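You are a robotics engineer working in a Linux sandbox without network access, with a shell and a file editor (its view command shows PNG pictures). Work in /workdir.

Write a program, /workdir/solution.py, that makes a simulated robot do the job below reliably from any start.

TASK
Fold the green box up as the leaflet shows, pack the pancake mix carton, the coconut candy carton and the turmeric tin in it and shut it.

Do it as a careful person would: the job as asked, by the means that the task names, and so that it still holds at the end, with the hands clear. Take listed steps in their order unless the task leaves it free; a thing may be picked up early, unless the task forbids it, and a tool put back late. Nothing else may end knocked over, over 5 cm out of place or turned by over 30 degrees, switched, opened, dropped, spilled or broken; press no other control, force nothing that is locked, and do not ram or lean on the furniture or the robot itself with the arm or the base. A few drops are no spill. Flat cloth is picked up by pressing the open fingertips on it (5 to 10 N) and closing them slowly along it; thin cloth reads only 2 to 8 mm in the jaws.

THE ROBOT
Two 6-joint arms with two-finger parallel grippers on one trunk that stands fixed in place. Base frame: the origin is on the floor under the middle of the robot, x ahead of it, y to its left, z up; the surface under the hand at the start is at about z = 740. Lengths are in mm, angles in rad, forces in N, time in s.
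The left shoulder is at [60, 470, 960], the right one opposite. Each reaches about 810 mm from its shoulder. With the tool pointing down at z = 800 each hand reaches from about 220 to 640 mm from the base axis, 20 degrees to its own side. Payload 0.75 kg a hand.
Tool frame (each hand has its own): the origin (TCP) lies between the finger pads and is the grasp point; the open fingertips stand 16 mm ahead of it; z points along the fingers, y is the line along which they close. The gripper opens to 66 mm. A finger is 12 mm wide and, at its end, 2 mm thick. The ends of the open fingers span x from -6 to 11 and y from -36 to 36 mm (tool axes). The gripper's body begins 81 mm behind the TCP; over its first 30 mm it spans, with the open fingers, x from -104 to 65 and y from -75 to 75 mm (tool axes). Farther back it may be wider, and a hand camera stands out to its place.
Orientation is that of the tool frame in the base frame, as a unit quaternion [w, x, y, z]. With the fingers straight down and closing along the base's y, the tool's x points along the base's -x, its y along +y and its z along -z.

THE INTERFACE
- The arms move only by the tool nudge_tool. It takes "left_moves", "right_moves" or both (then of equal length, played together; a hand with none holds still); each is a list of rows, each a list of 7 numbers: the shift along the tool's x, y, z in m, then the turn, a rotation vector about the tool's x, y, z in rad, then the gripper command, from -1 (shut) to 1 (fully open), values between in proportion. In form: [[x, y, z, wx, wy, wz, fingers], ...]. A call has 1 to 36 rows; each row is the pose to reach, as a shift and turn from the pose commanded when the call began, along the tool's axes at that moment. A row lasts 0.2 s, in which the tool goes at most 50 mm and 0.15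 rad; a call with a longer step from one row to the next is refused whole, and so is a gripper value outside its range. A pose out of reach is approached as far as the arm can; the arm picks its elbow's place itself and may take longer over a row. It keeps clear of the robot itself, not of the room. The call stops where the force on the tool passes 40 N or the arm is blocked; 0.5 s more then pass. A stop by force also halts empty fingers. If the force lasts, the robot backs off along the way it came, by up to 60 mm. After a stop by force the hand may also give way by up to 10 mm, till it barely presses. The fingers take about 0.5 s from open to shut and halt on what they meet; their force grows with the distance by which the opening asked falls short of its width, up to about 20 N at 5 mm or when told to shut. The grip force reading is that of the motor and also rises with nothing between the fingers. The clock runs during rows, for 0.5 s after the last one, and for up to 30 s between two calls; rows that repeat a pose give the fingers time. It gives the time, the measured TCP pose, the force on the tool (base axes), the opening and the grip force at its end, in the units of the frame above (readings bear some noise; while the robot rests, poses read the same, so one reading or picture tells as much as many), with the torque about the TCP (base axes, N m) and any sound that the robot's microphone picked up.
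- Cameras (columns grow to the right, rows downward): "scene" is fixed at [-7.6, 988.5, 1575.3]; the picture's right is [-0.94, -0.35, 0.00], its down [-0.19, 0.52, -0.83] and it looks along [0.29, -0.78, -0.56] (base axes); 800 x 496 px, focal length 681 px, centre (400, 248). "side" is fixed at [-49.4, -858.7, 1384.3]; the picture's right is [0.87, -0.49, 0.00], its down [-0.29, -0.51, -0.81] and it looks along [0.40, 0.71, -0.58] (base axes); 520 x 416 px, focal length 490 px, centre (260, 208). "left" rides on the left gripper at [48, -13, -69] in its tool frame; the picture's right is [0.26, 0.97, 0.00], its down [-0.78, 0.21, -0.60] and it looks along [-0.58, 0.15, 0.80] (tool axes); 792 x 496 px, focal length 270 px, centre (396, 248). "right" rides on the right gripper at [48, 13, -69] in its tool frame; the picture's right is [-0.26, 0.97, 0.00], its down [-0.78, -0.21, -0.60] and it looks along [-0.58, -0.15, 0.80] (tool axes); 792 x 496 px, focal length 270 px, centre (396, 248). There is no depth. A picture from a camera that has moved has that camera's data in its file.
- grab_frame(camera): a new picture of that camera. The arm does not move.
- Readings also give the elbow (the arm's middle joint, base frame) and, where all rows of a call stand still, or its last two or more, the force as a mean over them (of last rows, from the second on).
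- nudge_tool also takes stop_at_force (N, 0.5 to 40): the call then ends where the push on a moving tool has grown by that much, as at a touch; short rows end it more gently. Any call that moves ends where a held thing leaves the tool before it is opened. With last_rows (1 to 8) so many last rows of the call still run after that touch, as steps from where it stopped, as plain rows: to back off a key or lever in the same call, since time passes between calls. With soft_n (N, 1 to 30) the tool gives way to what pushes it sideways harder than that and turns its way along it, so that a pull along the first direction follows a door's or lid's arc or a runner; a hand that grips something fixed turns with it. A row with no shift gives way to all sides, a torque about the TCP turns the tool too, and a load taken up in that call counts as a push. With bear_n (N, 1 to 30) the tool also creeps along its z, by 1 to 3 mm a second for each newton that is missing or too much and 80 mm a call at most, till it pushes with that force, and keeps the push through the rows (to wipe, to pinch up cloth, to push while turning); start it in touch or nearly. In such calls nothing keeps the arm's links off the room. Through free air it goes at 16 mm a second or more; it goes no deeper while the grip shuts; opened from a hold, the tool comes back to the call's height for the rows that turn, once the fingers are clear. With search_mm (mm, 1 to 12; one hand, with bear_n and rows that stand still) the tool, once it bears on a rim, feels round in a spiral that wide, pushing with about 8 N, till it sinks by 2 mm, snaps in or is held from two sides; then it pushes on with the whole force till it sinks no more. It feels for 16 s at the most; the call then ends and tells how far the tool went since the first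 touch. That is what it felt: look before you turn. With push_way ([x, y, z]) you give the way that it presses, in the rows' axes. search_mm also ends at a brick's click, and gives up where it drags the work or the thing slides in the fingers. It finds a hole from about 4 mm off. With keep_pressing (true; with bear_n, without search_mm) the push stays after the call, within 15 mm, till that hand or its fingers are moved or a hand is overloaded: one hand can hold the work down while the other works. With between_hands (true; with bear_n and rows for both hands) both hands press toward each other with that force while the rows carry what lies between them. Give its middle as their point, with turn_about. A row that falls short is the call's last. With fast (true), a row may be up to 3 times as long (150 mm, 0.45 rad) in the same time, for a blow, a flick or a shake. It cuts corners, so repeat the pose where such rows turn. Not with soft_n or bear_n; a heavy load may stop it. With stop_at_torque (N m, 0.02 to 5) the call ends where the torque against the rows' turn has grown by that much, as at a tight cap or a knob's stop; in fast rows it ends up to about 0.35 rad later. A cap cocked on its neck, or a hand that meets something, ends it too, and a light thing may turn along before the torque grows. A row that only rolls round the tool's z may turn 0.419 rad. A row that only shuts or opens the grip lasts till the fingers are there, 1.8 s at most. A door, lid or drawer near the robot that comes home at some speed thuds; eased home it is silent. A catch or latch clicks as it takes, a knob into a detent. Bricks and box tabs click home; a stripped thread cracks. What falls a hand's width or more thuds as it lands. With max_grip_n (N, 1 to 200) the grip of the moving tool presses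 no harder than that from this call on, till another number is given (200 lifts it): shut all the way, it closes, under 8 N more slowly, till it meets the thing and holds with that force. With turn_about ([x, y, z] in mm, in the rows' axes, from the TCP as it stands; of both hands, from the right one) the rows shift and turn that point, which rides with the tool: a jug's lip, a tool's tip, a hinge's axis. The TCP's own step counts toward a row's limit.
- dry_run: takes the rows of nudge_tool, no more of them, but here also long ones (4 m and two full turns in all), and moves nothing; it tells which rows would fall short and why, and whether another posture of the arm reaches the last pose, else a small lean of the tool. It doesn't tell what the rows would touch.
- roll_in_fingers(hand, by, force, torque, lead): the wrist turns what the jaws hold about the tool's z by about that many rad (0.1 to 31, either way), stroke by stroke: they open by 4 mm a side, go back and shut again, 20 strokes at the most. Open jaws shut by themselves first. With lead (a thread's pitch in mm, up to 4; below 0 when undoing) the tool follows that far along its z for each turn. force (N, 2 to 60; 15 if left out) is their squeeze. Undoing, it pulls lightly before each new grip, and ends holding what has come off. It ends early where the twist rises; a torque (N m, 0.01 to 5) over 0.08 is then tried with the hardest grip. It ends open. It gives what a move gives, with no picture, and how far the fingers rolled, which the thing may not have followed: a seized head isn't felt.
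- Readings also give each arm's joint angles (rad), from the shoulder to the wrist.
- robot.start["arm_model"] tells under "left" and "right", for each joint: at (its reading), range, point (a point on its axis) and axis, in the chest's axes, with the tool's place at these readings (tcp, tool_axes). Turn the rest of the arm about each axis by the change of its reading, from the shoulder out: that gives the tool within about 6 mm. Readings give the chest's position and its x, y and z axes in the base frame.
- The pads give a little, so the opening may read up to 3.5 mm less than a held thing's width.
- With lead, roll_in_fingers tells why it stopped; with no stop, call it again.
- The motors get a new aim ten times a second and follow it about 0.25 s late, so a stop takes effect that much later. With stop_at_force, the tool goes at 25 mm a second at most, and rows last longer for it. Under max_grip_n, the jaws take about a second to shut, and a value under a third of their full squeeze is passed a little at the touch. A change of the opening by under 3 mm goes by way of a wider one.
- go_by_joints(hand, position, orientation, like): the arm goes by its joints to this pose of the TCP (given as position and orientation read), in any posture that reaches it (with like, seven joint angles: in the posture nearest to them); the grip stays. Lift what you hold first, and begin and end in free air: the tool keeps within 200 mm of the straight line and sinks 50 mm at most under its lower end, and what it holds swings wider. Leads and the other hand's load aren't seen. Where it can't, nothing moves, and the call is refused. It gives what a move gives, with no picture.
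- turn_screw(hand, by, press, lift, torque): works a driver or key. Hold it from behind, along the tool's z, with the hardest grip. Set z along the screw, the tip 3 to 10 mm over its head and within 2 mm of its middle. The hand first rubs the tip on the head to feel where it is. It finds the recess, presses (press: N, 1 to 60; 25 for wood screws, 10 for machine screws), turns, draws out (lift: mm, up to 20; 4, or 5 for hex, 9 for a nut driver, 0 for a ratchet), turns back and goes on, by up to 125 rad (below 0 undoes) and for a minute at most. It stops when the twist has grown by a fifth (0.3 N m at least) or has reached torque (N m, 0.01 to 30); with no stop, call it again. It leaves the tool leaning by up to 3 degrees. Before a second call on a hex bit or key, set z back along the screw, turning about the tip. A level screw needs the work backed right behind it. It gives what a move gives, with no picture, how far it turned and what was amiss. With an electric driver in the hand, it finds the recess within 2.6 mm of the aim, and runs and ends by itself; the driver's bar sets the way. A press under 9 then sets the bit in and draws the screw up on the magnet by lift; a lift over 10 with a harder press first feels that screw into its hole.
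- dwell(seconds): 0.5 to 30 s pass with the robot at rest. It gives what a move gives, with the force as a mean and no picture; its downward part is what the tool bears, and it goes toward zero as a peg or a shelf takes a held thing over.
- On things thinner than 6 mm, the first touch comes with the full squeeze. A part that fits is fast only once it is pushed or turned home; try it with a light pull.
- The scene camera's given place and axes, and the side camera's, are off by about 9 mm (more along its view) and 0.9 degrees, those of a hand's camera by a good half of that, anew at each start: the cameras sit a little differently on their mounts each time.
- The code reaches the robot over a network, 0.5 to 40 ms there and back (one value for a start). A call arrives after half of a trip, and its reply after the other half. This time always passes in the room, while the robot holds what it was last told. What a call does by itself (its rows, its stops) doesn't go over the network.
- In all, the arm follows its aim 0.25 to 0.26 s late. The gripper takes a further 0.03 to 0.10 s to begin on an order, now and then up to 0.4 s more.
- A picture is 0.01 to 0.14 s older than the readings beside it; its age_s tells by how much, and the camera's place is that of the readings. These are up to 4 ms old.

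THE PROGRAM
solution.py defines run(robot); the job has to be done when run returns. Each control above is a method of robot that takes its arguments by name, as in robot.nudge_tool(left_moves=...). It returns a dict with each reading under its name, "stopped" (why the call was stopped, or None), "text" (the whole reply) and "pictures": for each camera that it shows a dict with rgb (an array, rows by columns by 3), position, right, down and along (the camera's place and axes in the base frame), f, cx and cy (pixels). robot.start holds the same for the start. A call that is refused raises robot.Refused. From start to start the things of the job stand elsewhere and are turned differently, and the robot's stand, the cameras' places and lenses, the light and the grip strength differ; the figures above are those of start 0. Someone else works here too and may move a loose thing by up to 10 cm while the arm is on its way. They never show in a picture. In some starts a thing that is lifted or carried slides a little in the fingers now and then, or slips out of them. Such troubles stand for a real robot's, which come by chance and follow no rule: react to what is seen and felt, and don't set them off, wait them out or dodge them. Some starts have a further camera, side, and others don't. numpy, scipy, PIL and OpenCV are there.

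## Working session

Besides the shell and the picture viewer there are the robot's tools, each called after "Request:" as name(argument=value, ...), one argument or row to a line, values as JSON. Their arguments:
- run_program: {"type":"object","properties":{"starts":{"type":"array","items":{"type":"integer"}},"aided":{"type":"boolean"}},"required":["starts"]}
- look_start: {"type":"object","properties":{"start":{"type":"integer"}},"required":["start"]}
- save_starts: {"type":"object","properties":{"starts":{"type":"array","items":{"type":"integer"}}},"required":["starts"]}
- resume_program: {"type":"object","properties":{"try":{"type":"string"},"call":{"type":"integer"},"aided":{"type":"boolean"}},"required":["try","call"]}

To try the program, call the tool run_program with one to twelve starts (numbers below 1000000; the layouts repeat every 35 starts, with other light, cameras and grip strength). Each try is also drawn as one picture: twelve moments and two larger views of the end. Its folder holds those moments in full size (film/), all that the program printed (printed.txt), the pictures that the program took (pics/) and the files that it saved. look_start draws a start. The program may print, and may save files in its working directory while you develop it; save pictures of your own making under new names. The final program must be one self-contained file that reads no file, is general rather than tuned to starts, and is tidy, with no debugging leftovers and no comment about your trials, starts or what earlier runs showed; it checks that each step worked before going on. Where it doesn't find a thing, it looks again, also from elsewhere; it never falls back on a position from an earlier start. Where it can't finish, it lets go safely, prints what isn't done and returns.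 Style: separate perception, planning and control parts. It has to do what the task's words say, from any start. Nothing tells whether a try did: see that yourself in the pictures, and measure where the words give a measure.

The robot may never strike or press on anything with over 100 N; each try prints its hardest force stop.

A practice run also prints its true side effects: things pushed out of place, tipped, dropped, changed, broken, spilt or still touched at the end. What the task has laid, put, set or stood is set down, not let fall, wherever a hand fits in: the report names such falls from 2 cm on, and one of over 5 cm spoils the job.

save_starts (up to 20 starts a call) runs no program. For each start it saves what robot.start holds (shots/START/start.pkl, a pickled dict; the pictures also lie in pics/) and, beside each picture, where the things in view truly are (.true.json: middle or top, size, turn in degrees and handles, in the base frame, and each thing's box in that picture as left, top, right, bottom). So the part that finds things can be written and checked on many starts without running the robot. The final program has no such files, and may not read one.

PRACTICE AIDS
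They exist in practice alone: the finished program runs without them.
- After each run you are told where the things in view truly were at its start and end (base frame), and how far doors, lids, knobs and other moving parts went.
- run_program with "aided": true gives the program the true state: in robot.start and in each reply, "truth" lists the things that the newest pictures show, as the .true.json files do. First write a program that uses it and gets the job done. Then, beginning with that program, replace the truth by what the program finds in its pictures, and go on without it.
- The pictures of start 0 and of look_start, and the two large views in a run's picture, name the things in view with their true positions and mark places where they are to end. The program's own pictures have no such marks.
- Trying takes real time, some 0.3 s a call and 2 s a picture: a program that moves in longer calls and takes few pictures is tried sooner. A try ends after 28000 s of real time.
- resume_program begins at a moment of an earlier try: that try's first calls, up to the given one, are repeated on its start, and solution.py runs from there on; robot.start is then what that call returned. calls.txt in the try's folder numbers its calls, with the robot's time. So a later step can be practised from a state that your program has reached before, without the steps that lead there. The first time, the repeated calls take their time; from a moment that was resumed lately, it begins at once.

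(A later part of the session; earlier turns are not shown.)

```bash
cd /workdir; grep -h -E "raised|swept|^  back " runs/07[0-2]_start*/log.txt runs/06[6-9]_start*/log.txt | grep -E "ns=|fs=" | cut -c1-150 | awk 'length>0' | grep -v "wing\|nw=\|fw=\|fr=\|to=" | head -120
```

```text
  raised [375.  33.] 159 fs=84 fbe=33 tip [ 5.8 41.9] w3 [ 8. -1.] [-1. -1. 22.]
  swept [374.  33.] 159 fs=88 fbe=-36 tip [15.2 45.2] w48 [0. 2.] [ 0.  2. 20.]
  back [374.  33.] 159 fs=85 fbe=-6 tip [ 6.8 40.2] w48 [ 3. -3.] [-1.  1. 21.]
  raised [400.  13.] 171 ns=82 nfe=36 fs=89 ffe=-20 fbe=-11 tip [ 8.1 42.5] w20 [ 5. -5.] [ 2. -2. 21.]
  swept [400.  13.] 171 ns=89 nfe=-34 fs=89 ffe=-20 fbe=-11 tip [13.2 46.3] w49 [-1. -1.] [ 2. -2. 20.]
  back [400.  13.] 171 ns=88 nfe=-5 fs=89 ffe=-20 fbe=-11 tip [ 4.1 38. ] w49 [5. 2.] [ 2. -2. 22.]
  raised [400.  14.] 165 fs=78 fbe=34 tip [11.7 42.9] w10 [ 6. -3.] [-2.  0. 22.]
  swept [400.  14.] 165 fs=86 fbe=-41 tip [17.  45.1] w48 [1. 4.] [ 0.  0. 22.]
  back [400.  14.] 165 fs=85 fbe=-8 tip [ 6.5 38.6] w48 [ 3. -2.] [ 0.  0. 22.]
  raised [415.  10.] 169 ns=75 nfe=35 fs=91 ffe=-30 fbe=-19 tip [12.7 41. ] w34 [ 5. -3.] [ 3. -3. 22.]
  swept [415.  11.] 169 ns=89 nfe=-38 fs=91 ffe=-30 fbe=-19 tip [12.4 46.3] w48 [-1. -2.] [ 3. -3. 22.]
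  back [415.  11.] 169 ns=88 nfe=-5 fs=91 ffe=-30 fbe=-19 tip [ 2.1 38.2] w48 [ 6. -0.] [ 4. -2. 23.]
  raised [409.   6.] 176 front=32 top=32 inner=14 ns=90 nfe=86 nbe=90 fs=91 ffe=87 fbe=88 tip [12.5 11. ] w2 [ 3. -2.] [-2. -2. 24.]
  raised [369.  22.] 160 front=1 fs=84 fbe=23 tip [ 5.8 42. ] w2 [7. 0.] [-0.  1. 22.]
  swept [369.  22.] 160 front=1 fs=86 fbe=-36 tip [15.5 43.5] w48 [2. 3.] [-0.  0. 22.]
  back [369.  22.] 160 front=1 fs=85 fbe=-7 tip [ 5.7 40.4] w48 [ 3. -3.] [-0.  1. 23.]
  raised [391.  13.] 170 ns=78 nfe=40 fs=90 ffe=-25 fbe=-20 tip [ 8.8 42.3] w27 [ 5. -4.] [ 2. -1. 23.]
  swept [391.  13.] 170 ns=44 nfe=9 fs=90 ffe=-24 fbe=-20 tip [ 8.7 45.2] w48 [-3. -2.] [ 2. -0. 23.]
  back [391.  13.] 170 ns=44 nfe=9 fs=90 ffe=-24 fbe=-20 tip [-1.2 39.6] w48 [3. 1.] [ 3. -1. 23.]
  swept [390.  13.] 170 ns=43 nfe=10 fs=90 ffe=-24 fbe=-20 tip [ 8.6 45.5] w48 [-2. -1.] [ 1.  0. 21.]
  back [390.  13.] 170 ns=43 nfe=10 fs=90 ffe=-24 fbe=-20 tip [-1.2 39.9] w48 [3. 1.] [ 1. -1. 21.]
  swept [390.  13.] 170 ns=43 nfe=10 fs=90 ffe=-24 fbe=-20 tip [ 9.5 44.9] w47 [-2. -1.] [ 1. -0. 22.]
  back [390.  13.] 170 ns=43 nfe=10 fs=90 ffe=-24 fbe=-20 tip [-1.9 39.9] w47 [2. 1.] [ 1. -0. 21.]
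  raised [400.  11.] 165 fs=74 fbe=23 tip [15.4 41.4] w14 [ 7. -1.] [-0. -0. 23.]
  swept [400.  11.] 165 fs=88 fbe=-38 tip [15.3 45.5] w49 [0. 2.] [-1. -0. 23.]
  back [400.  11.] 165 fs=83 fbe=-9 tip [ 8.3 41.8] w49 [ 2. -3.] [-0.  0. 24.]
  raised [411.  11.] 170 ns=81 nfe=42 fs=91 ffe=-30 fbe=-24 tip [ 8.3 44.3] w24 [ 5. -4.] [ 5.  4. 21.]
  swept [411.  11.] 170 ns=88 nfe=-37 fs=91 ffe=-30 fbe=-24 tip [14.2 47.3] w49 [-1. -2.] [ 5.  4. 21.]
  back [411.  10.] 170 ns=86 nfe=-5 fs=91 ffe=-30 fbe=-24 tip [ 5.7 38.1] w49 [4. 2.] [ 5.  3. 22.]
  raised [408.   8.] 175 front=24 top=44 inner=15 ns=91 nfe=86 nbe=89 fs=90 ffe=87 fbe=88 tip [16.6 22.4] w3 [ 6. -3.] [-1. -3. 21.]
  raised [393.   8.] 166 front=1 fs=82 fbe=37 tip [ 6.2 43.3] w2 [9. 0.] [-0.  1. 25.]
  swept [393.   8.] 166 front=1 fs=89 fbe=-40 tip [13.4 46. ] w49 [0. 2.] [ 0.  0. 24.]
  back [393.   8.] 166 front=1 fs=84 fbe=-6 tip [ 5.9 39.3] w49 [ 2. -3.] [-1.  1. 25.]
  raised [402.  13.] 170 ns=88 nfe=33 fs=92 ffe=-32 fbe=-17 tip [ 1.8 42.6] w4 [ 5. -1.] [ 2.  0. 22.]
  swept [402.  13.] 170 ns=88 nfe=-38 fs=92 ffe=-32 fbe=-17 tip [13.5 48.6] w48 [-1. -4.] [ 2. -1. 22.]
  back [402.  13.] 170 ns=84 nfe=-7 fs=92 ffe=-32 fbe=-17 tip [ 5.6 36.3] w48 [5. 3.] [ 2. -0. 22.]
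  raised [400.  10.] 177 front=22 top=44 inner=14 ns=90 nfe=87 nbe=88 fs=91 ffe=90 fbe=88 tip [16.7 21.4] w3 [ 6. -2.] [-0. -3. 19.]
  raised [371.  21.] 163 front=1 fs=80 fbe=22 tip [12.8 43.2] w2 [7. 0.] [ 0.  1. 22.]
  swept [371.  21.] 163 front=1 fs=90 fbe=-34 tip [16.3 44.1] w48 [-1.  2.] [-0.  0. 21.]
  back [371.  21.] 163 front=1 fs=88 fbe=-7 tip [ 6.5 40.5] w48 [ 3. -4.] [-1.  0. 22.]
  raised [395.  12.] 168 ns=84 nfe=40 fs=89 ffe=-20 fbe=-15 tip [ 5.5 42.3] w20 [ 3. -4.] [ 3. -3. 21.]
  swept [395.  12.] 168 ns=90 nfe=-34 fs=89 ffe=-20 fbe=-15 tip [11.5 46.9] w48 [-1. -3.] [ 2. -1. 21.]
  back [395.  12.] 168 ns=89 nfe=-5 fs=89 ffe=-20 fbe=-15 tip [ 2.1 36.9] w48 [6. 2.] [ 4. -1. 21.]
  raised [396.   8.] 176 front=32 top=34 inner=13 ns=90 nfe=87 nbe=90 fs=90 ffe=88 fbe=88 tip [15.9 14.3] w3 [ 5. -2.] [ 1.  2. 24.]
  raised [365.  11.] 169 front=1 fs=80 fbe=31 tip [ 8.8 42. ] w2 [ 9. -1.] [-0.  0. 24.]
  swept [365.  11.] 169 front=1 fs=90 fbe=-37 tip [13.5 43.6] w49 [0. 3.] [ 0. -0. 23.]
  back [364.  11.] 169 front=1 fs=86 fbe=-6 tip [ 5.7 40.7] w48 [ 3. -3.] [-1. -1. 23.]
  raised [396.  14.] 170 ns=82 nfe=23 fs=92 ffe=-32 fbe=-19 tip [ 5.2 32.6] w3 [ 6. -8.] [10.  6. 17.]
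  swept [396.  13.] 170 ns=91 nfe=-37 fs=92 ffe=-32 fbe=-19 tip [11.8 44.8] w48 [-0. -1.] [ 7.  4. 17.]
  back [396.  13.] 170 ns=88 nfe=-6 fs=92 ffe=-32 fbe=-19 tip [ 3.5 35.7] w48 [5. 2.] [ 6.  2. 19.]
  raised [396.   6.] 176 front=36 top=27 inner=13 ns=89 nfe=86 nbe=89 fs=90 ffe=86 fbe=90 tip [18.9 11.1] w3 [ 2. -2.] [-0. -2. 24.]
  raised [370.  20.] 165 fs=80 fbe=33 tip [ 7.7 42.5] w9 [ 7. -0.] [ 0. -0. 20.]
  swept [370.  20.] 165 fs=88 fbe=-44 tip [13.9 45.3] w49 [0. 5.] [ 0. -0. 21.]
  back [370.  20.] 165 fs=88 fbe=-8 tip [ 2.3 39.2] w49 [ 3. -2.] [ 0. -1. 20.]
  raised [397.  14.] 169 ns=88 nfe=36 fs=92 ffe=-32 fbe=-18 tip [ 2.3 43.5] w2 [7. 1.] [ 5. -1. 18.]
  swept [397.  14.] 169 ns=88 nfe=-39 fs=92 ffe=-32 fbe=-18 tip [13.9 46. ] w48 [-1. -4.] [ 3. -3. 19.]
  back [397.  14.] 169 ns=83 nfe=-6 fs=92 ffe=-32 fbe=-18 tip [ 7.5 36.5] w48 [5. 2.] [ 3. -2. 18.]
  raised [392.  14.] 179 front=20 top=46 inner=17 ns=90 nfe=87 nbe=88 fs=90 ffe=87 fbe=88 tip [14.6 24.3] w3 [10. -2.] [ 0.  0. 24.]
  raised [375.  18.] 167 top=1 fs=76 fbe=21 tip [12.2 44.9] w12 [ 7. -3.] [ 0. -1. 23.]
  swept [375.  18.] 167 top=1 fs=88 fbe=-40 tip [14.8 43.8] w49 [-0.  3.] [ 1. -1. 22.]
  back [375.  18.] 167 top=1 fs=85 fbe=-12 tip [ 5.3 38.9] w49 [ 3. -2.] [ 1. -0. 22.]
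  raised [392.  16.] 168 ns=81 nfe=33 fs=89 ffe=-20 fbe=-16 tip [ 5.3 34.9] w2 [ 5. -9.] [ 6.  4. 18.]
  swept [393.  16.] 168 ns=89 nfe=-38 fs=89 ffe=-20 fbe=-16 tip [14.6 41.7] w48 [-1. -3.] [ 5.  3. 18.]
  back [392.  16.] 168 ns=83 nfe=-7 fs=89 ffe=-20 fbe=-16 tip [ 6.6 34.2] w48 [5. 1.] [ 5.  2. 17.]
  raised [389.   5.] 174 front=29 top=35 inner=15 ns=89 nfe=86 nbe=90 fs=90 ffe=87 fbe=90 tip [17.  16.4] w2 [ 5. -3.] [ 0.  1. 24.]
  raised [385.  14.] 168 front=1 fs=77 fbe=22 tip [10.9 47.3] w12 [ 7. -4.] [-0.  1. 22.]
  swept [384.  14.] 168 front=1 fs=88 fbe=-40 tip [14.3 46.1] w48 [-0.  3.] [-0.  0. 22.]
  back [384.  14.] 168 front=1 fs=86 fbe=-12 tip [ 4.3 40.5] w48 [ 2. -4.] [-0.  1. 23.]
  raised [394.  14.] 169 ns=85 nfe=36 fs=92 ffe=-32 fbe=-26 tip [ 5.1 48.5] w18 [ 4. -3.] [ 4.  0. 22.]
  swept [394.  14.] 169 ns=91 nfe=-36 fs=92 ffe=-32 fbe=-26 tip [10.9 46.4] w48 [-1. -3.] [ 4.  0. 20.]
  back [394.  14.] 169 ns=90 nfe=-5 fs=92 ffe=-32 fbe=-26 tip [ 0.2 40.5] w48 [6. 3.] [ 3. -2. 21.]
  raised [385.  10.] 174 front=18 top=49 inner=16 ns=89 nfe=86 nbe=90 fs=90 ffe=86 fbe=90 tip [15.5 28.5] w3 [ 7. -3.] [-4. -5. 23.]
  raised [377.  14.] 165 front=1 fs=81 fbe=48 tip [ 8.4 47.6] w3 [ 8. -0.] [-0. -1. 21.]
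  swept [377.  14.] 165 front=1 fs=88 fbe=-40 tip [14.3 46.2] w49 [-1.  4.] [ 1. -0. 20.]
  back [377.  14.] 165 front=1 fs=86 fbe=-5 tip [ 4.9 41.5] w48 [ 3. -3.] [-1. -0. 21.]
  raised [414.   4.] 170 ns=81 nfe=33 fs=92 ffe=-31 fbe=-13 tip [ 8.4 37.9] w13 [ 5. -5.] [ 5.  0. 21.]
  swept [414.   5.] 170 ns=91 nfe=-35 fs=92 ffe=-31 fbe=-13 tip [12.3 45.6] w48 [-0. -2.] [ 5. -1. 20.]
  back [414.   5.] 170 ns=86 nfe=-4 fs=92 ffe=-31 fbe=-13 tip [ 6.  35.6] w48 [5. 3.] [ 5. -0. 21.]
  raised [396.   8.] 175 front=18 top=43 inner=20 ns=90 nfe=86 nbe=88 fs=90 ffe=88 fbe=90 tip [16.1 21.8] w2 [ 6. -3.] [-1. -2. 24.]
  raised [384.  19.] 168 front=1 fs=78 fbe=26 tip [ 9.8 41.2] w13 [ 9. -3.] [ 0.  0. 24.]
  swept [384.  19.] 168 front=1 fs=89 fbe=-35 tip [13.  45.3] w48 [-1.  1.] [ 0.  0. 23.]
  back [384.  19.] 168 front=1 fs=88 fbe=-6 tip [ 3.  39.7] w48 [ 3. -3.] [-1.  1. 23.]
  raised [389.  18.] 168 ns=83 nfe=33 fs=92 ffe=-30 fbe=-21 tip [ 5.8 34. ] w3 [ 6. -7.] [ 5.  4. 20.]
  swept [389.  18.] 168 ns=88 nfe=-42 fs=92 ffe=-30 fbe=-21 tip [15.  41.4] w48 [-1. -3.] [ 5.  4. 20.]
  back [389.  18.] 168 ns=82 nfe=-8 fs=92 ffe=-30 fbe=-21 tip [ 8.7 33.5] w48 [5. 1.] [ 4.  5. 19.]
  raised [395.  10.] 172 front=30 top=39 inner=12 ns=89 nfe=87 nbe=90 fs=90 ffe=87 fbe=91 tip [17.8 18.6] w2 [ 8. -3.] [-3. -5. 22.]
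  raised [295. 210.] -163 front=52 top=54 inner=64 back=-2 lid=2 flap=28 ns=90 nfe=87 nbe=89 fs=90 ffe=87 fbe=90 tip [-3.5 33.6] w0 [ 3. -1.] [ 0. -1.
  raised [291. 210.] -164 front=52 top=54 inner=64 back=-2 lid=2 flap=28 ns=90 nfe=87 nbe=89 fs=90 ffe=87 fbe=90 tip [-7.8 34.4] w0 [ 3. -1.] [-1. -1.
  raised [289. 210.] -165 front=52 top=54 inner=64 back=-2 lid=2 flap=28 ns=90 nfe=87 nbe=89 fs=90 ffe=87 fbe=90 tip [-9.1 33.8] w0 [ 3. -1.] [-1. -1.
  raised [289. 210.] -165 front=52 top=54 inner=64 back=-2 lid=2 flap=28 ns=90 nfe=87 nbe=89 fs=90 ffe=87 fbe=90 tip [-14.9  35.3] w0 [ 3. -1.] [-2. -
  raised [287. 210.] -167 front=52 top=54 inner=64 back=-2 lid=2 flap=28 ns=90 nfe=87 nbe=89 fs=90 ffe=87 fbe=90 tip [-6.2 36.6] w0 [ 3. -1.] [-1. -3.
  raised [284. 210.] -168 front=52 top=54 inner=64 back=-2 lid=2 flap=28 ns=90 nfe=87 nbe=89 fs=90 ffe=87 fbe=90 tip [-9.3 36. ] w0 [ 3. -1.] [-2. -1.
  raised [284. 210.] -168 front=52 top=54 inner=64 back=-2 lid=2 flap=28 ns=90 nfe=87 nbe=89 fs=90 ffe=87 fbe=90 tip [-15.1  37.1] w0 [ 4. -2.] [-2. -
  raised [284. 210.] -168 front=52 top=54 inner=64 back=-2 lid=2 flap=28 ns=89 nfe=87 nbe=89 fs=90 ffe=87 fbe=90 tip [-15.9  36.5] w0 [ 2. -1.] [-0. -
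  raised [284. 210.] -168 front=52 top=54 inner=64 back=-2 lid=2 flap=28 ns=89 nfe=87 nbe=89 fs=90 ffe=87 fbe=90 tip [-14.3  36.6] w0 [ 3. -2.] [-1. -
  raised [284. 210.] -169 front=52 top=54 inner=64 back=-2 lid=2 flap=28 ns=89 nfe=87 nbe=89 fs=90 ffe=87 fbe=90 tip [-11.4  35.2] w0 [ 4. -1.] [-1. -
  raised [281. 210.] -170 front=52 top=54 inner=64 back=-2 lid=2 flap=28 ns=89 nfe=87 nbe=89 fs=90 ffe=87 fbe=90 tip [-8.1 36.2] w0 [ 3. -2.] [-1. -1.
  raised [281. 209.] -170 front=52 top=54 inner=64 back=-2 lid=2 flap=28 ns=89 nfe=87 nbe=89 fs=90 ffe=87 fbe=90 tip [-15.7  35.9] w0 [ 3. -2.] [-1. -
  raised [278. 210.] -172 front=52 top=54 inner=64 back=-2 lid=2 flap=28 ns=89 nfe=87 nbe=89 fs=90 ffe=87 fbe=90 tip [-4.6 35.9] w0 [ 3. -2.] [ 0. -1.
  raised [276. 209.] -173 front=52 top=54 inner=64 back=-2 lid=2 flap=28 ns=89 nfe=87 nbe=89 fs=90 ffe=87 fbe=90 tip [-9.3 36.8] w0 [ 3. -1.] [-1. -2.
  raised [552. 203.] 149 back=-2 lid=2 flap=1 ns=1 nbe=1 fs=1 fbe=1 tip [-1.7 30. ] w0 [ 3. -1.] [-1.  0. 24.]
  raised [551. 206.] 148 back=-2 lid=2 flap=1 ns=1 nbe=1 fs=1 fbe=1 tip [-6.5 30.9] w0 [ 2. -1.] [-0.  1. 23.]
  raised [546. 214.] 145 back=-2 lid=2 flap=1 ns=1 nbe=1 fs=1 fbe=1 tip [-7.4 31.3] w0 [ 2. -3.] [-1. -0. 24.]
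  raised [379.  25.] 160 front=1 fs=70 fbe=22 tip [19.4 42.1] w12 [ 7. -1.] [ 0.  1. 19.]
  swept [379.  25.] 160 front=1 fs=87 fbe=-38 tip [16.9 44.8] w48 [1. 6.] [-1.  1. 19.]
  back [379.  25.] 160 front=1 fs=86 fbe=-10 tip [ 6.3 41.6] w49 [ 3. -3.] [-0. -0. 19.]
  swept [379.  25.] 160 fs=93 ffe=-1 fbe=-35 tip [11.4 41.2] w48 [-1.  2.] [ 0.  0. 24.]
  back [379.  25.] 160 fs=91 ffe=-1 fbe=-10 tip [ 1.4 38.8] w48 [ 0. -2.] [ 0. -1. 24.]
  raised [370.  28.] 165 ns=1 fs=74 fbe=17 tip [14.  49.7] w2 [ 5. -0.] [ 0. -0. 21.]
  swept [370.  28.] 165 ns=1 fs=86 fbe=-40 tip [15.4 46.6] w49 [-0.  2.] [-0.  0. 22.]
  back [370.  28.] 165 ns=1 fs=85 fbe=-16 tip [ 4.5 41.4] w49 [ 4. -3.] [-0.  0. 23.]
  raised [394.  14.] 172 ns=90 nfe=44 fs=78 ffe=-1 fbe=-16 tip [ 1.  52.1] w6 [ 3. -1.] [ 3. -0. 20.]
  swept [394.  14.] 172 ns=38 nfe=21 fs=78 ffe=-1 fbe=-16 tip [ 5.7 48.4] w48 [-3. -2.] [ 2. -1. 23.]
  back [393.  14.] 172 ns=38 nfe=34 fs=78 ffe=-1 fbe=-16 tip [-1.8 39.5] w48 [1. 1.] [ 3. -1. 21.]
  raised [391.  17.] 171 ns=82 nfe=19 fs=78 ffe=-1 fbe=-16 tip [ 3.7 32.2] w3 [ 7. -9.] [-1. -1. 25.]
  swept [392.  16.] 171 ns=89 nfe=-36 fs=77 ffe=-1 fbe=-16 tip [12.7 47.3] w48 [-0. -2.] [-1. -0. 21.]
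  back [392.  16.] 171 ns=87 nfe=-5 fs=77 ffe=-1 fbe=-16 tip [ 4.  38.4] w48 [ 5. -0.] [-0. -0. 22.]
  raised [389.   7.] 179 front=20 top=48 inner=16 ns=83 nfe=87 nbe=90 fs=78 ffe=88 fbe=89 tip [13.9 25.8] w3 [ 8. -2.] [ 0. -2. 22.]
  raised [387.  16.] 160 front=1 fs=77 fbe=22 tip [10.6 44.5] w8 [ 7. -2.] [-0. -1. 21.]
  swept [387.  16.] 160 front=1 fs=86 fbe=-50 tip [15.2 47. ] w49 [0. 4.] [-1.  0. 21.]
```

```bash
cd /workdir; for s in 46 69 65 56 41 67; do echo "### $s"; sed -n '/== lid/,$p' runs/072_start$s/log.txt | grep -v "plan \|misfit" | cut -c1-200 | sed 's/\.0//g; s/, /,/g' | head -34; done
```

```text
### 46
== lid 10 -1 0 -1 [ 35. -25.  27.] [ 0.11 -0.14 -0.98]
  SEE k61  [-2.7 -0.8] -0.5 lid 7:+0
pinched w2 [0,4,52,95,98] [404.  38.] -179 {'left': [[-121,26],[-121,26]],'right': [[242,24],[244,23]]} [[2,18],[-2,1]]
lifted w2 [57,22,36,95,98] [404.  36.] -180 {'left': [[-122,27],[-122,27]],'right': [[53,239],[55,240]]} [[0,18],[4,-8]]
  SEE k62 BAD [-1.6 -0.6] 0.8 back 21:-9 lid 15:+11 ~flap 48:+10
rest [21,15,48,95,98] [404.  37.] -180 {'left': [[-121,26],[-121,26]],'right': [[159,223],[199,223]]} [[1,18],[0,-2]]
pushed [46,44,49,95,98] [404.  37.] -180 {'left': [[-122,26],[-122,26]],'right': [[41,152],[41,152]]} [[1,18],[3,0]]
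backstop [46,44,49,95,98] [404.  37.] -180 {'left': [[-202,36],[-202,36]],'right': [[39,152],[39,152]]} [[-1,2],[2,1]]
righting [42,54,49,95,98] [404.  37.] -180 {'left': [[-196,36],[-196,36]],'right': [[37,88],[37,88]]} [[-3,1],[1,2]]
righting [41,40,49,95,98] [404.  37.] -180 {'left': [[-196,35],[-196,35]],'right': [[54,49],[54,49]]} [[-2,3],[-0,1]]
righting [41,39,49,95,98] [404.  37.] -180 {'left': [[-196,35],[-196,35]],'right': [[52,30],[52,30]]} [[-3,2],[2,2]]
righting [47,38,49,95,98] [404.  37.] -180 {'left': [[-196,35],[-196,35]],'right': [[36,33],[36,33]]} [[-4,2],[4,3]]
righting [69,23,49,95,98] [404.  37.] -180 {'left': [[-195,35],[-195,35]],'right': [[17,38],[17,38]]} [[-4,1],[5,2]]
righting [90,23,49,95,98] [404.  37.] -180 {'left': [[-195,35],[-195,35]],'right': [[1,43],[1,43]]} [[-7,2],[7,2]]
righting [86,23,49,95,98] [403.  37.] 179 {'left': [[-195,35],[-195,35]],'right': [[6,46],[6,46]]} [[-3,2],[-0,-0]]
righting [84,27,49,95,98] [403.  36.] 179 {'left': [[-196,35],[-196,35]],'right': [[4,60],[4,60]]} [[-1,2],[-0,-3]]
righting [84,33,49,95,98] [403.  36.] 179 {'left': [[-196,35],[-196,35]],'right': [[-6,77],[1,71]]} [[-2,1],[1,-2]]
righting [88,37,49,95,98] [403.  36.] 179 {'left': [[-196,35],[-196,35]],'right': [[-23,92],[1,69]]} [[-2,2],[3,1]]
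righting [90,44,49,95,98] [403.  36.] 179 {'left': [[-196,35],[-196,35]],'right': [[-42,98],[2,68]]} [[-2,2],[3,2]]
righting [90,61,49,95,98] [403.  36.] 179 {'left': [[-196,35],[-196,35]],'right': [[-52,83],[-5,57]]} [[-0,1],[2,2]]
righting [90,61,49,95,98] [403.  36.] 179 {'left': [[-196,35],[-196,35]],'right': [[-52,82],[-5,57]]} [[-2,1],[3,11]]
left [90,61,49,95,98] [403.  36.] 179 {'left': [[-254,39],[-254,39]],'right': [[-52,82],[-5,57]]} [[1,-3],[3,14]]
  SEE k63  [-0.  -1.5] 0.9 lid 61:+2 flap 49:+3
tuck [90,61,49,95,98] [403.  37.] 179 {'left': [[-188,138],[-139,136]],'right': [[-51,82],[-5,57]]} [[1,1],[2,14]]
tuck [90,64,52,95,98] [403.  37.] 179 {'left': [[-194,121],[-144,126]],'right': [[-51,82],[-5,57]]} [[4,-0],[0,11]]
tuck [90,68,59,95,98] [403.  37.] 179 {'left': [[-197,104],[-149,117]],'right': [[-51,82],[-5,56]]} [[2,-1],[-1,11]]
tuck [90,68,83,95,98] [403.  37.] 179 {'left': [[-187,93],[-149,115]],'right': [[-51,82],[-5,56]]} [[1,-2],[2,13]]
tuck [90,67,110,95,98] [403.  37.] 179 {'left': [[-172,90],[-147,116]],'right': [[-51,81],[-5,56]]} [[-3,1],[3,14]]
tuck [90,74,110,95,98] [402.  37.] 179 {'left': [[-175,70],[-152,99]],'right': [[-51,81],[-5,56]]} [[-1,3],[1,10]]
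tuck [89,81,104,95,98] [402.  37.] 179 {'left': [[-179,62],[-155,85]],'right': [[-51,81],[-4,55]]} [[-3,-2],[3,12]]
shut [89,82,95,95,98] [402.  37.] 179 {'left': [[-229,72],[-164,81]],'right': [[-51,81],[-5,55]]} [[-1,1],[2,11]]
shut [89,87,92,95,98] [402.  37.] 179 {'left': [[-231,58],[-166,67]],'right': [[-51,80],[-5,55]]} [[-0,2],[1,10]]
shut [89,93,87,95,98] [402.  37.] 179 {'left': [[-235,40],[-170,49]],'right': [[-51,80],[-5,55]]} [[-1,6],[0,9]]
shut [89,93,87,95,98] [402.  37.] 179 {'left': [[-235,40],[-170,49]],'right': [[-51,80],[-5,55]]} [[-3,11],[-1,10]]
### 69
== lid 10 -1 0 -1 [ 35. -25.  27.] [ 0.1  -0.14 -0.98]
  SEE k60  [-0.9 -1. ] -0.7 lid 6:+1
pinched w2 [0,4,54,97,102] [386.  36.] 179 {'left': [[-124,24],[-124,24]],'right': [[241,23],[243,22]]} [[3,19],[-2,1]]
lifted w2 [58,22,37,97,102] [386.  34.] 178 {'left': [[-124,26],[-124,26]],'right': [[50,239],[52,240]]} [[1,19],[3,-6]]
  SEE k61 BAD [-1.5 -1. ] -0.1 back 21:-12 lid 15:+16 ~flap 48:+11
rest [21,15,48,97,102] [386.  35.] 179 {'left': [[-124,25],[-124,25]],'right': [[158,226],[198,227]]} [[1,16],[1,-2]]
pushed [21,46,48,97,102] [386.  35.] 179 {'left': [[-125,25],[-125,25]],'right': [[40,151],[40,151]]} [[1,18],[2,1]]
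backstop [45,46,48,97,102] [386.  36.] 179 {'left': [[-201,37],[-201,37]],'right': [[39,150],[39,150]]} [[1,-3],[2,1]]
righting [40,54,49,97,102] [386.  36.] 179 {'left': [[-196,36],[-196,36]],'right': [[39,86],[39,86]]} [[-3,2],[2,2]]
righting [41,39,49,97,102] [386.  36.] 179 {'left': [[-195,36],[-195,36]],'right': [[55,48],[55,48]]} [[-3,2],[0,2]]
righting [41,40,49,97,102] [386.  36.] 179 {'left': [[-195,36],[-195,36]],'right': [[51,31],[51,31]]} [[-2,2],[2,2]]
righting [51,35,49,97,102] [387.  36.] 179 {'left': [[-195,36],[-195,36]],'right': [[34,36],[34,36]]} [[-3,2],[5,3]]
righting [71,23,49,97,102] [387.  36.] 179 {'left': [[-195,36],[-195,36]],'right': [[16,40],[16,40]]} [[-4,0],[5,2]]
righting [90,23,49,97,102] [388.  37.] 179 {'left': [[-194,36],[-194,36]],'right': [[2,43],[2,43]]} [[-8,2],[11,4]]
righting [89,24,49,97,102] [384.  36.] 177 {'left': [[-195,36],[-195,36]],'right': [[4,47],[4,47]]} [[-3,2],[-0,-2]]
righting [87,25,49,97,102] [384.  34.] 177 {'left': [[-197,36],[-197,36]],'right': [[2,63],[2,63]]} [[-2,1],[-1,-4]]
righting [86,34,49,97,102] [384.  35.] 177 {'left': [[-195,36],[-195,36]],'right': [[-10,83],[-3,76]]} [[-1,2],[1,-3]]
righting [88,37,49,97,102] [384.  35.] 177 {'left': [[-195,36],[-195,36]],'right': [[-25,96],[-1,72]]} [[-1,1],[2,-2]]
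righting [90,46,49,97,102] [384.  35.] 177 {'left': [[-195,35],[-195,35]],'right': [[-45,100],[-0,69]]} [[-1,1],[4,1]]
righting [90,60,49,97,102] [384.  35.] 177 {'left': [[-195,35],[-195,35]],'right': [[-53,86],[-6,59]]} [[-1,1],[5,6]]
righting [90,61,49,97,102] [384.  35.] 177 {'left': [[-195,35],[-195,35]],'right': [[-53,85],[-6,59]]} [[-3,1],[4,13]]
left [90,61,49,97,102] [384.  36.] 177 {'left': [[-253,36],[-253,36]],'right': [[-52,85],[-5,59]]} [[1,-3],[3,13]]
  SEE k62  [-0.6 -0.5] 0 lid 61:+3 flap 49:-2
tuck [90,61,49,97,102] [384.  36.] 177 {'left': [[-189,136],[-141,134]],'right': [[-53,85],[-6,59]]} [[1,1],[3,14]]
tuck [90,64,54,97,102] [384.  36.] 177 {'left': [[-193,118],[-143,124]],'right': [[-53,85],[-6,59]]} [[4,-1],[1,11]]
tuck [90,68,58,97,102] [384.  36.] 177 {'left': [[-197,102],[-148,114]],'right': [[-53,84],[-6,58]]} [[3,-0],[1,11]]
tuck [90,69,84,97,102] [384.  36.] 177 {'left': [[-187,90],[-149,112]],'right': [[-53,84],[-6,58]]} [[2,-1],[0,12]]
tuck [90,68,107,97,102] [384.  36.] 177 {'left': [[-174,89],[-148,115]],'right': [[-53,84],[-6,58]]} [[-2,2],[2,13]]
tuck [90,74,107,97,102] [384.  36.] 177 {'left': [[-177,69],[-154,98]],'right': [[-53,84],[-6,58]]} [[-3,1],[2,11]]
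tuck [89,81,101,97,102] [384.  36.] 177 {'left': [[-180,60],[-156,82]],'right': [[-53,83],[-6,57]]} [[-3,-1],[3,12]]
shut [89,81,95,97,102] [384.  36.] 177 {'left': [[-231,73],[-166,82]],'right': [[-53,83],[-6,57]]} [[-1,2],[1,10]]
shut [89,86,92,97,102] [384.  36.] 177 {'left': [[-231,58],[-166,67]],'right': [[-53,83],[-5,57]]} [[0,2],[2,10]]
shut [89,93,87,97,102] [384.  36.] 177 {'left': [[-234,39],[-169,48]],'right': [[-52,82],[-6,57]]} [[-0,3],[1,8]]
shut [89,94,86,97,102] [384.  36.] 177 {'left': [[-234,39],[-169,47]],'right': [[-52,82],[-6,57]]} [[-0,10],[0,11]]
### 65
== lid 20 -1 0 -1 [ 35. -25.  27.] [ 0.1  -0.14 -0.98]
  SEE k61  [-1.4 -0.5] 0.3 lid 6:+1 ~flap 58:+16 ~fw 102:+9
pinched w1.9 [0,6,68,96,102] [386.  35.] 179 {'left': [[-124,24],[-124,24]],'right': [[237,27],[239,27]]} [[2,18],[1,2]]
lifted w1.9 [0,23,50,96,102] [383.  34.] 178 {'left': [[-125,24],[-125,24]],'right': [[44,235],[45,236]]} [[1,19],[6,-7]]
  SEE k62 BAD [0.2 3.6] 0.4 back 20:+11 lid 23:-25 ~flap 59:+16 ~fw 102:+9
rest [20,23,59,96,102] [385.  34.] 179 {'left': [[-125,24],[-125,24]],'right': [[141,220],[179,232]]} [[0,18],[1,-2]]
pushed [20,41,59,96,102] [385.  34.] 179 {'left': [[-125,23],[-125,23]],'right': [[48,147],[48,147]]} [[1,18],[3,1]]
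backstop [46,41,59,96,102] [385.  34.] 179 {'left': [[-197,36],[-197,36]],'right': [[46,148],[46,148]]} [[1,-2],[2,0]]
righting [45,42,59,96,102] [385.  31.] 178 {'left': [[-196,38],[-196,38]],'right': [[42,82],[42,82]]} [[-4,2],[2,1]]
righting [42,38,59,96,102] [385.  31.] 178 {'left': [[-195,38],[-195,38]],'right': [[56,45],[56,45]]} [[-2,3],[-0,2]]
righting [41,38,59,96,102] [385.  31.] 178 {'left': [[-195,38],[-195,38]],'right': [[54,27],[54,27]]} [[-2,2],[3,2]]
righting [48,38,59,96,102] [386.  30.] 179 {'left': [[-195,39],[-195,39]],'right': [[35,32],[35,32]]} [[-2,2],[5,2]]
righting [67,24,59,96,102] [386.  30.] 179 {'left': [[-195,39],[-195,39]],'right': [[18,37],[18,37]]} [[-5,1],[5,0]]
righting [90,24,59,96,102] [386.  30.] 179 {'left': [[-194,39],[-194,39]],'right': [[2,41],[2,41]]} [[-8,2],[10,1]]
righting [86,24,59,96,102] [384.  30.] 178 {'left': [[-194,39],[-194,39]],'right': [[6,49],[6,49]]} [[-4,2],[-0,-1]]
righting [83,28,59,96,102] [384.  29.] 178 {'left': [[-195,39],[-195,39]],'right': [[5,64],[5,64]]} [[-2,2],[-0,-3]]
righting [84,34,59,96,102] [384.  29.] 178 {'left': [[-195,39],[-195,39]],'right': [[-7,83],[0,76]]} [[-3,1],[2,-1]]
righting [87,38,59,95,102] [384.  29.] 178 {'left': [[-195,39],[-195,39]],'right': [[-25,98],[-1,74]]} [[-2,1],[2,-1]]
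righting [90,47,59,95,102] [384.  29.] 178 {'left': [[-195,39],[-195,39]],'right': [[-44,98],[1,67]]} [[-2,2],[3,0]]
righting [90,61,59,95,102] [384.  29.] 178 {'left': [[-195,39],[-195,39]],'right': [[-52,84],[-4,57]]} [[-1,1],[6,7]]
righting [90,61,59,95,102] [384.  29.] 178 {'left': [[-195,38],[-195,38]],'right': [[-52,83],[-4,57]]} [[-2,2],[5,14]]
left [90,61,59,95,102] [384.  29.] 178 {'left': [[-253,40],[-253,40]],'right': [[-52,83],[-5,57]]} [[0,-2],[3,14]]
  SEE k63  [-0.6 -1. ] 0.4 lid 61:+2 flap 59:-1 ~fw 102:+10
tuck [90,61,59,95,102] [384.  30.] 178 {'left': [[-187,140],[-138,138]],'right': [[-52,83],[-5,57]]} [[1,1],[3,14]]
tuck [90,63,59,95,102] [384.  30.] 178 {'left': [[-193,122],[-144,127]],'right': [[-52,83],[-5,57]]} [[4,-0],[1,13]]
tuck [90,66,59,95,102] [384.  30.] 178 {'left': [[-196,104],[-148,117]],'right': [[-52,83],[-5,57]]} [[3,0],[-1,11]]
tuck [90,67,82,95,102] [384.  30.] 178 {'left': [[-186,94],[-148,116]],'right': [[-52,83],[-5,57]]} [[0,-1],[2,14]]
tuck [90,67,107,95,102] [384.  30.] 178 {'left': [[-173,91],[-147,117]],'right': [[-52,83],[-5,57]]} [[-1,3],[3,15]]
tuck [90,74,111,95,102] [384.  30.] 178 {'left': [[-174,70],[-151,99]],'right': [[-52,82],[-4,56]]} [[-1,1],[2,12]]
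tuck [90,79,110,95,102] [384.  30.] 178 {'left': [[-176,64],[-154,85]],'right': [[-52,82],[-4,56]]} [[-3,1],[2,12]]
shut [90,80,95,95,102] [384.  30.] 178 {'left': [[-226,74],[-163,83]],'right': [[-52,82],[-4,56]]} [[-3,0],[1,10]]
shut [90,86,93,95,102] [384.  30.] 178 {'left': [[-228,59],[-165,68]],'right': [[-52,82],[-5,56]]} [[2,2],[1,10]]
shut [89,93,87,95,102] [384.  30.] 178 {'left': [[-233,39],[-170,47]],'right': [[-52,81],[-5,55]]} [[-1,2],[-1,9]]
shut [89,93,87,95,102] [384.  30.] 178 {'left': [[-233,39],[-170,47]],'right': [[-52,81],[-5,55]]} [[-0,9],[0,11]]
### 56
== lid 10 -1 0 -1 [ 35. -25.  27.] [ 0.1  -0.14 -0.98]
  SEE k59  [0.9 1.5] 0.1 lid 6:+1
pinched w2.1 [0,4,54,98,102] [390.  35.] 180 {'left': [[-122,25],[-122,25]],'right': [[243,24],[245,23]]} [[1,13],[-1,2]]
lifted w2.1 [55,24,37,98,102] [390.  31.] 180 {'left': [[-125,27],[-125,27]],'right': [[53,242],[55,243]]} [[0,14],[3,-6]]
  SEE k60 BAD [ 0.3 -0.9] 0.3 back 20:-7 lid 15:+8 ~flap 48:+11
rest [20,15,48,98,102] [389.  33.] 180 {'left': [[-123,25],[-123,25]],'right': [[163,227],[203,227]]} [[2,12],[-0,-2]]
pushed [20,47,48,98,102] [389.  33.] 180 {'left': [[-124,25],[-124,25]],'right': [[40,154],[40,154]]} [[0,12],[3,1]]
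backstop [44,48,48,98,102] [389.  33.] 180 {'left': [[-202,36],[-202,36]],'right': [[39,153],[39,153]]} [[-1,1],[1,2]]
righting [40,58,49,98,102] [389.  33.] 180 {'left': [[-197,37],[-197,37]],'right': [[37,89],[37,89]]} [[-4,3],[1,3]]
righting [39,43,49,98,102] [390.  32.] 180 {'left': [[-197,37],[-197,37]],'right': [[51,49],[51,49]]} [[-3,2],[1,2]]
righting [40,42,49,98,102] [390.  32.] 180 {'left': [[-197,37],[-197,37]],'right': [[50,30],[50,30]]} [[-3,2],[3,2]]
righting [50,35,49,98,102] [390.  32.] 180 {'left': [[-197,37],[-197,37]],'right': [[35,35],[35,35]]} [[-3,3],[6,4]]
righting [74,23,49,98,102] [390.  32.] 180 {'left': [[-196,37],[-196,37]],'right': [[15,41],[15,41]]} [[-5,1],[5,2]]
righting [90,24,49,98,102] [391.  32.] -179 {'left': [[-196,37],[-196,37]],'right': [[3,44],[3,44]]} [[-10,4],[13,3]]
righting [90,24,49,98,102] [387.  31.] 178 {'left': [[-197,37],[-197,37]],'right': [[3,47],[3,47]]} [[-3,0],[-1,-3]]
righting [87,29,49,98,102] [388.  31.] 179 {'left': [[-197,36],[-197,36]],'right': [[2,64],[2,64]]} [[-1,1],[-0,-2]]
righting [86,34,49,98,102] [388.  31.] 179 {'left': [[-197,36],[-197,36]],'right': [[-9,84],[-3,78]]} [[-2,2],[2,-2]]
righting [89,38,49,98,102] [388.  31.] 179 {'left': [[-197,37],[-197,37]],'right': [[-27,99],[-3,75]]} [[-3,2],[1,-1]]
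righting [90,46,49,98,102] [388.  30.] 179 {'left': [[-198,37],[-198,37]],'right': [[-46,101],[-2,70]]} [[-2,1],[4,2]]
righting [90,61,49,98,102] [388.  30.] 179 {'left': [[-197,37],[-197,37]],'right': [[-55,87],[-7,61]]} [[-3,1],[4,5]]
righting [90,62,49,98,102] [388.  30.] 179 {'left': [[-197,37],[-197,37]],'right': [[-54,86],[-8,60]]} [[-2,1],[3,13]]
left [90,66,49,98,102] [388.  30.] 179 {'left': [[-255,39],[-255,39]],'right': [[-55,85],[-8,60]]} [[1,-3],[2,12]]
  SEE k61  [ 0.6 -2.4] -0.5 lid 66:+2 flap 49:-0
tuck [90,69,49,98,102] [388.  31.] 179 {'left': [[-191,130],[-141,131]],'right': [[-54,85],[-7,59]]} [[1,2],[1,12]]
tuck [90,70,49,98,102] [388.  31.] 179 {'left': [[-194,120],[-145,125]],'right': [[-54,85],[-8,59]]} [[3,-0],[2,12]]
tuck [90,70,49,98,102] [388.  31.] 179 {'left': [[-198,103],[-150,115]],'right': [[-54,85],[-8,59]]} [[3,-1],[2,12]]
tuck [90,73,71,98,102] [388.  31.] 179 {'left': [[-189,90],[-150,113]],'right': [[-54,84],[-8,59]]} [[0,1],[2,12]]
tuck [90,72,108,98,102] [387.  31.] 179 {'left': [[-176,88],[-149,115]],'right': [[-54,84],[-8,59]]} [[-4,2],[5,16]]
tuck [90,75,111,98,102] [387.  31.] 179 {'left': [[-176,68],[-154,96]],'right': [[-54,84],[-8,59]]} [[-2,0],[3,13]]
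tuck [90,79,112,98,102] [387.  31.] 179 {'left': [[-176,64],[-155,84]],'right': [[-54,84],[-7,58]]} [[-3,0],[2,9]]
shut [90,80,95,98,102] [387.  31.] 179 {'left': [[-228,74],[-163,84]],'right': [[-54,83],[-7,58]]} [[-2,1],[0,10]]
shut [89,87,92,98,102] [387.  31.] 179 {'left': [[-231,58],[-166,67]],'right': [[-54,83],[-7,57]]} [[1,2],[1,9]]
shut [89,93,86,98,102] [387.  31.] 179 {'left': [[-236,39],[-171,48]],'right': [[-54,82],[-7,56]]} [[1,4],[-0,8]]
shut [88,94,86,98,102] [387.  31.] 178 {'left': [[-236,39],[-170,47]],'right': [[-54,82],[-7,56]]} [[0,14],[1,9]]
### 41
== lid 10 -1 0 -1 [ 35. -25.  27.] [ 0.11 -0.14 -0.98]
  SEE k61  [-0.2  0.8] -0.1 lid 6:+1
pinched w1.7 [0,4,51,95,102] [406.  36.] 178 {'left': [[-120,26],[-120,26]],'right': [[243,23],[245,22]]} [[-0,15],[1,1]]
lifted w1.7 [58,21,34,95,102] [406.  34.] 178 {'left': [[-120,28],[-120,28]],'right': [[51,241],[53,242]]} [[1,16],[4,-9]]
  SEE k62  [-0.2  0.8] 0.6 back 22:-4 lid 14:+4
rest [22,14,48,95,102] [406.  34.] 178 {'left': [[-121,27],[-121,27]],'right': [[163,223],[202,222]]} [[0,15],[-1,-2]]
pushed [22,44,48,95,102] [406.  34.] 178 {'left': [[-121,26],[-121,26]],'right': [[40,151],[40,151]]} [[-0,16],[4,1]]
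backstop [47,44,48,95,102] [406.  35.] 178 {'left': [[-198,35],[-198,35]],'right': [[39,151],[39,151]]} [[1,-3],[1,0]]
righting [43,52,49,95,102] [406.  33.] 178 {'left': [[-194,39],[-194,39]],'right': [[38,87],[38,87]]} [[-4,2],[1,3]]
righting [42,39,49,95,102] [406.  32.] 178 {'left': [[-194,39],[-194,39]],'right': [[53,49],[53,49]]} [[-2,2],[0,1]]
righting [42,39,49,95,102] [406.  32.] 178 {'left': [[-194,39],[-194,39]],'right': [[51,30],[51,30]]} [[-2,2],[1,2]]
righting [52,34,49,95,102] [406.  31.] 178 {'left': [[-195,38],[-195,38]],'right': [[32,32],[32,32]]} [[-5,2],[6,2]]
righting [75,23,49,95,102] [406.  31.] 178 {'left': [[-194,38],[-194,38]],'right': [[13,38],[13,38]]} [[-6,4],[5,2]]
righting [90,24,49,95,102] [407.  32.] 178 {'left': [[-193,38],[-193,38]],'right': [[3,42],[3,42]]} [[-10,2],[13,2]]
righting [88,24,49,95,102] [406.  31.] 178 {'left': [[-194,39],[-194,39]],'right': [[5,45],[5,45]]} [[-3,1],[0,-0]]
righting [88,24,49,95,102] [405.  29.] 177 {'left': [[-196,39],[-196,39]],'right': [[2,58],[2,58]]} [[-2,0],[-1,-5]]
righting [87,33,49,95,102] [404.  30.] 177 {'left': [[-194,39],[-194,39]],'right': [[-9,79],[-2,72]]} [[-2,1],[1,-1]]
righting [90,38,49,95,102] [404.  30.] 177 {'left': [[-194,39],[-194,39]],'right': [[-27,92],[-2,68]]} [[-1,1],[4,1]]
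righting [90,47,49,95,102] [404.  30.] 177 {'left': [[-194,39],[-194,39]],'right': [[-46,98],[-2,67]]} [[-2,3],[4,1]]
righting [90,61,49,95,102] [404.  30.] 177 {'left': [[-194,39],[-194,39]],'right': [[-56,85],[-8,59]]} [[-3,3],[8,8]]
righting [90,70,49,95,102] [404.  30.] 177 {'left': [[-194,39],[-194,39]],'right': [[-56,84],[-9,58]]} [[-4,2],[3,12]]
left [90,77,49,95,102] [404.  30.] 177 {'left': [[-253,38],[-253,38]],'right': [[-56,82],[-9,57]]} [[2,-3],[0,12]]
  SEE k63  [-0.9 -0.6] 0.2 lid 77:+3 flap 49:+3
tuck [90,83,49,95,102] [404.  30.] 177 {'left': [[-190,131],[-140,131]],'right': [[-56,81],[-10,56]]} [[-0,1],[-0,11]]
tuck [90,84,49,95,102] [404.  30.] 177 {'left': [[-194,120],[-144,125]],'right': [[-56,81],[-10,56]]} [[3,-0],[-0,11]]
tuck [90,84,49,95,102] [404.  30.] 177 {'left': [[-197,103],[-149,115]],'right': [[-56,81],[-10,56]]} [[2,-1],[-1,9]]
tuck [90,85,49,95,102] [404.  30.] 177 {'left': [[-184,91],[-145,113]],'right': [[-56,81],[-10,56]]} [[3,-1],[1,12]]
tuck [90,85,49,95,102] [404.  30.] 177 {'left': [[-167,91],[-141,118]],'right': [[-56,81],[-10,56]]} [[2,1],[1,12]]
tuck [90,85,49,95,102] [404.  30.] 177 {'left': [[-169,72],[-148,100]],'right': [[-56,81],[-10,56]]} [[1,2],[1,13]]
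tuck [90,86,46,95,102] [404.  30.] 177 {'left': [[-170,68],[-149,89]],'right': [[-56,81],[-10,56]]} [[0,-1],[1,12]]
shut [90,86,42,95,102] [404.  30.] 177 {'left': [[-227,73],[-162,83]],'right': [[-56,81],[-10,56]]} [[-2,1],[1,13]]
shut [90,86,42,95,102] [404.  30.] 177 {'left': [[-230,58],[-164,67]],'right': [[-56,81],[-10,56]]} [[1,1],[1,12]]
shut [90,90,-10,95,102] [404.  30.] 177 {'left': [[-229,47],[-165,56]],'right': [[-56,81],[-9,55]]} [[-1,15],[2,9]]
shut [89,90,-29,95,102] [404.  30.] 177 {'left': [[-230,46],[-164,55]],'right': [[-56,81],[-9,55]]} [[1,15],[2,9]]
### 67
== lid 10 -1 0 -1 [ 35. -25.  27.] [ 0.1  -0.14 -0.98]
  SEE k63  [-0.1 -0.6] 0.1 lid 7:-0
pinched w1.8 [0,4,57,96,102] [388.  33.] -179 {'left': [[-123,26],[-123,26]],'right': [[241,23],[242,22]]} [[1,16],[-1,0]]
lifted w1.8 [56,24,40,96,102] [387.  30.] 180 {'left': [[-125,28],[-125,28]],'right': [[52,239],[53,240]]} [[1,17],[4,-7]]
  SEE k64 BAD [-2.8 -1.5] -0.1 back 20:-11 lid 15:+14 ~flap 48:+13
rest [20,15,48,96,102] [387.  31.] -179 {'left': [[-125,26],[-125,26]],'right': [[155,223],[195,226]]} [[1,15],[-1,-1]]
pushed [12,14,80,96,102] [387.  31.] -179 {'left': [[-125,26],[-125,26]],'right': [[39,151],[39,151]]} [[2,15],[2,1]]
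backstop [12,14,62,96,102] [387.  32.] -179 {'left': [[-203,36],[-203,36]],'right': [[39,151],[39,151]]} [[1,-2],[1,1]]
righting [12,14,62,96,102] [387.  30.] 180 {'left': [[-198,37],[-198,37]],'right': [[35,87],[35,87]]} [[-3,3],[0,1]]
righting [12,10,62,96,102] [388.  30.] 180 {'left': [[-197,37],[-197,37]],'right': [[50,49],[50,49]]} [[-2,2],[0,1]]
righting [9,6,62,96,102] [388.  30.] 180 {'left': [[-197,37],[-197,37]],'right': [[50,29],[50,29]]} [[-3,2],[2,1]]
righting [9,6,62,96,102] [388.  29.] 180 {'left': [[-197,37],[-197,37]],'right': [[31,32],[31,32]]} [[-2,1],[3,2]]
righting [9,7,62,96,102] [388.  28.] 180 {'left': [[-197,37],[-197,37]],'right': [[11,40],[11,40]]} [[-2,2],[2,2]]
righting [9,7,62,96,102] [387.  27.] 180 {'left': [[-198,37],[-198,37]],'right': [[-8,46],[-8,46]]} [[-2,0],[2,2]]
righting [9,7,62,96,102] [388.  27.] 180 {'left': [[-198,37],[-198,37]],'right': [[-2,46],[-2,46]]} [[-1,2],[-2,-2]]
righting [9,7,62,96,102] [388.  27.] 180 {'left': [[-198,37],[-198,37]],'right': [[-3,63],[-3,63]]} [[-1,2],[-1,-3]]
righting [9,7,62,96,102] [388.  27.] 180 {'left': [[-198,37],[-198,37]],'right': [[-12,79],[-4,72]]} [[-1,1],[1,-2]]
righting [9,7,62,96,102] [388.  27.] 180 {'left': [[-197,37],[-197,37]],'right': [[-28,92],[-4,69]]} [[-1,1],[-0,-2]]
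righting [9,7,62,96,102] [388.  27.] 180 {'left': [[-197,37],[-197,37]],'right': [[-47,99],[-3,68]]} [[-2,1],[2,0]]
righting [9,7,62,96,102] [388.  27.] 180 {'left': [[-197,37],[-197,37]],'right': [[-55,81],[-7,55]]} [[-1,2],[2,0]]
righting [9,7,62,96,102] [388.  27.] 180 {'left': [[-197,37],[-197,37]],'right': [[-53,70],[-5,45]]} [[-0,0],[2,1]]
left [9,7,62,96,102] [388.  27.] 180 {'left': [[-259,36],[-259,36]],'right': [[-53,69],[-6,45]]} [[1,-2],[1,1]]
  SEE k65 BAD [ 0.1 -6.5] 0.6 ~back 9:+79 lid 7:+77 flap 62:-14
tuck [9,7,62,96,102] [388.  27.] 180 {'left': [[-198,128],[-149,128]],'right': [[-54,68],[-6,44]]} [[-0,1],[1,-0]]
tuck [9,7,62,96,102] [388.  27.] 180 {'left': [[-201,119],[-152,124]],'right': [[-54,68],[-6,43]]} [[4,-1],[1,0]]
tuck [9,7,62,96,102] [388.  27.] 180 {'left': [[-205,101],[-157,113]],'right': [[-54,68],[-6,43]]} [[2,-0],[1,0]]
tuck [9,7,62,96,102] [388.  27.] 180 {'left': [[-193,90],[-155,112]],'right': [[-54,68],[-6,43]]} [[2,-2],[1,1]]
tuck [9,7,62,96,102] [388.  27.] 180 {'left': [[-177,88],[-152,113]],'right': [[-53,67],[-6,43]]} [[-0,1],[1,1]]
tuck [9,7,62,96,102] [388.  27.] 180 {'left': [[-180,68],[-158,96]],'right': [[-53,67],[-5,42]]} [[1,1],[-0,0]]
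tuck [9,7,62,96,102] [388.  27.] 180 {'left': [[-181,65],[-159,85]],'right': [[-53,67],[-5,42]]} [[0,-2],[1,-0]]
shut [9,7,62,96,102] [388.  27.] 180 {'left': [[-233,73],[-169,82]],'right': [[-53,67],[-5,42]]} [[-2,-0],[1,0]]
shut [9,7,62,96,102] [388.  27.] 180 {'left': [[-238,57],[-175,65]],'right': [[-53,67],[-6,42]]} [[2,1],[0,1]]
shut [9,7,62,96,102] [388.  27.] 180 {'left': [[-241,36],[-177,43]],'right': [[-53,66],[-6,42]]} [[0,2],[1,0]]
shut [9,7,62,96,102] [388.  27.] 180 {'left': [[-243,31],[-180,39]],'right': [[-53,66],[-6,42]]} [[1,1],[1,0]]
```

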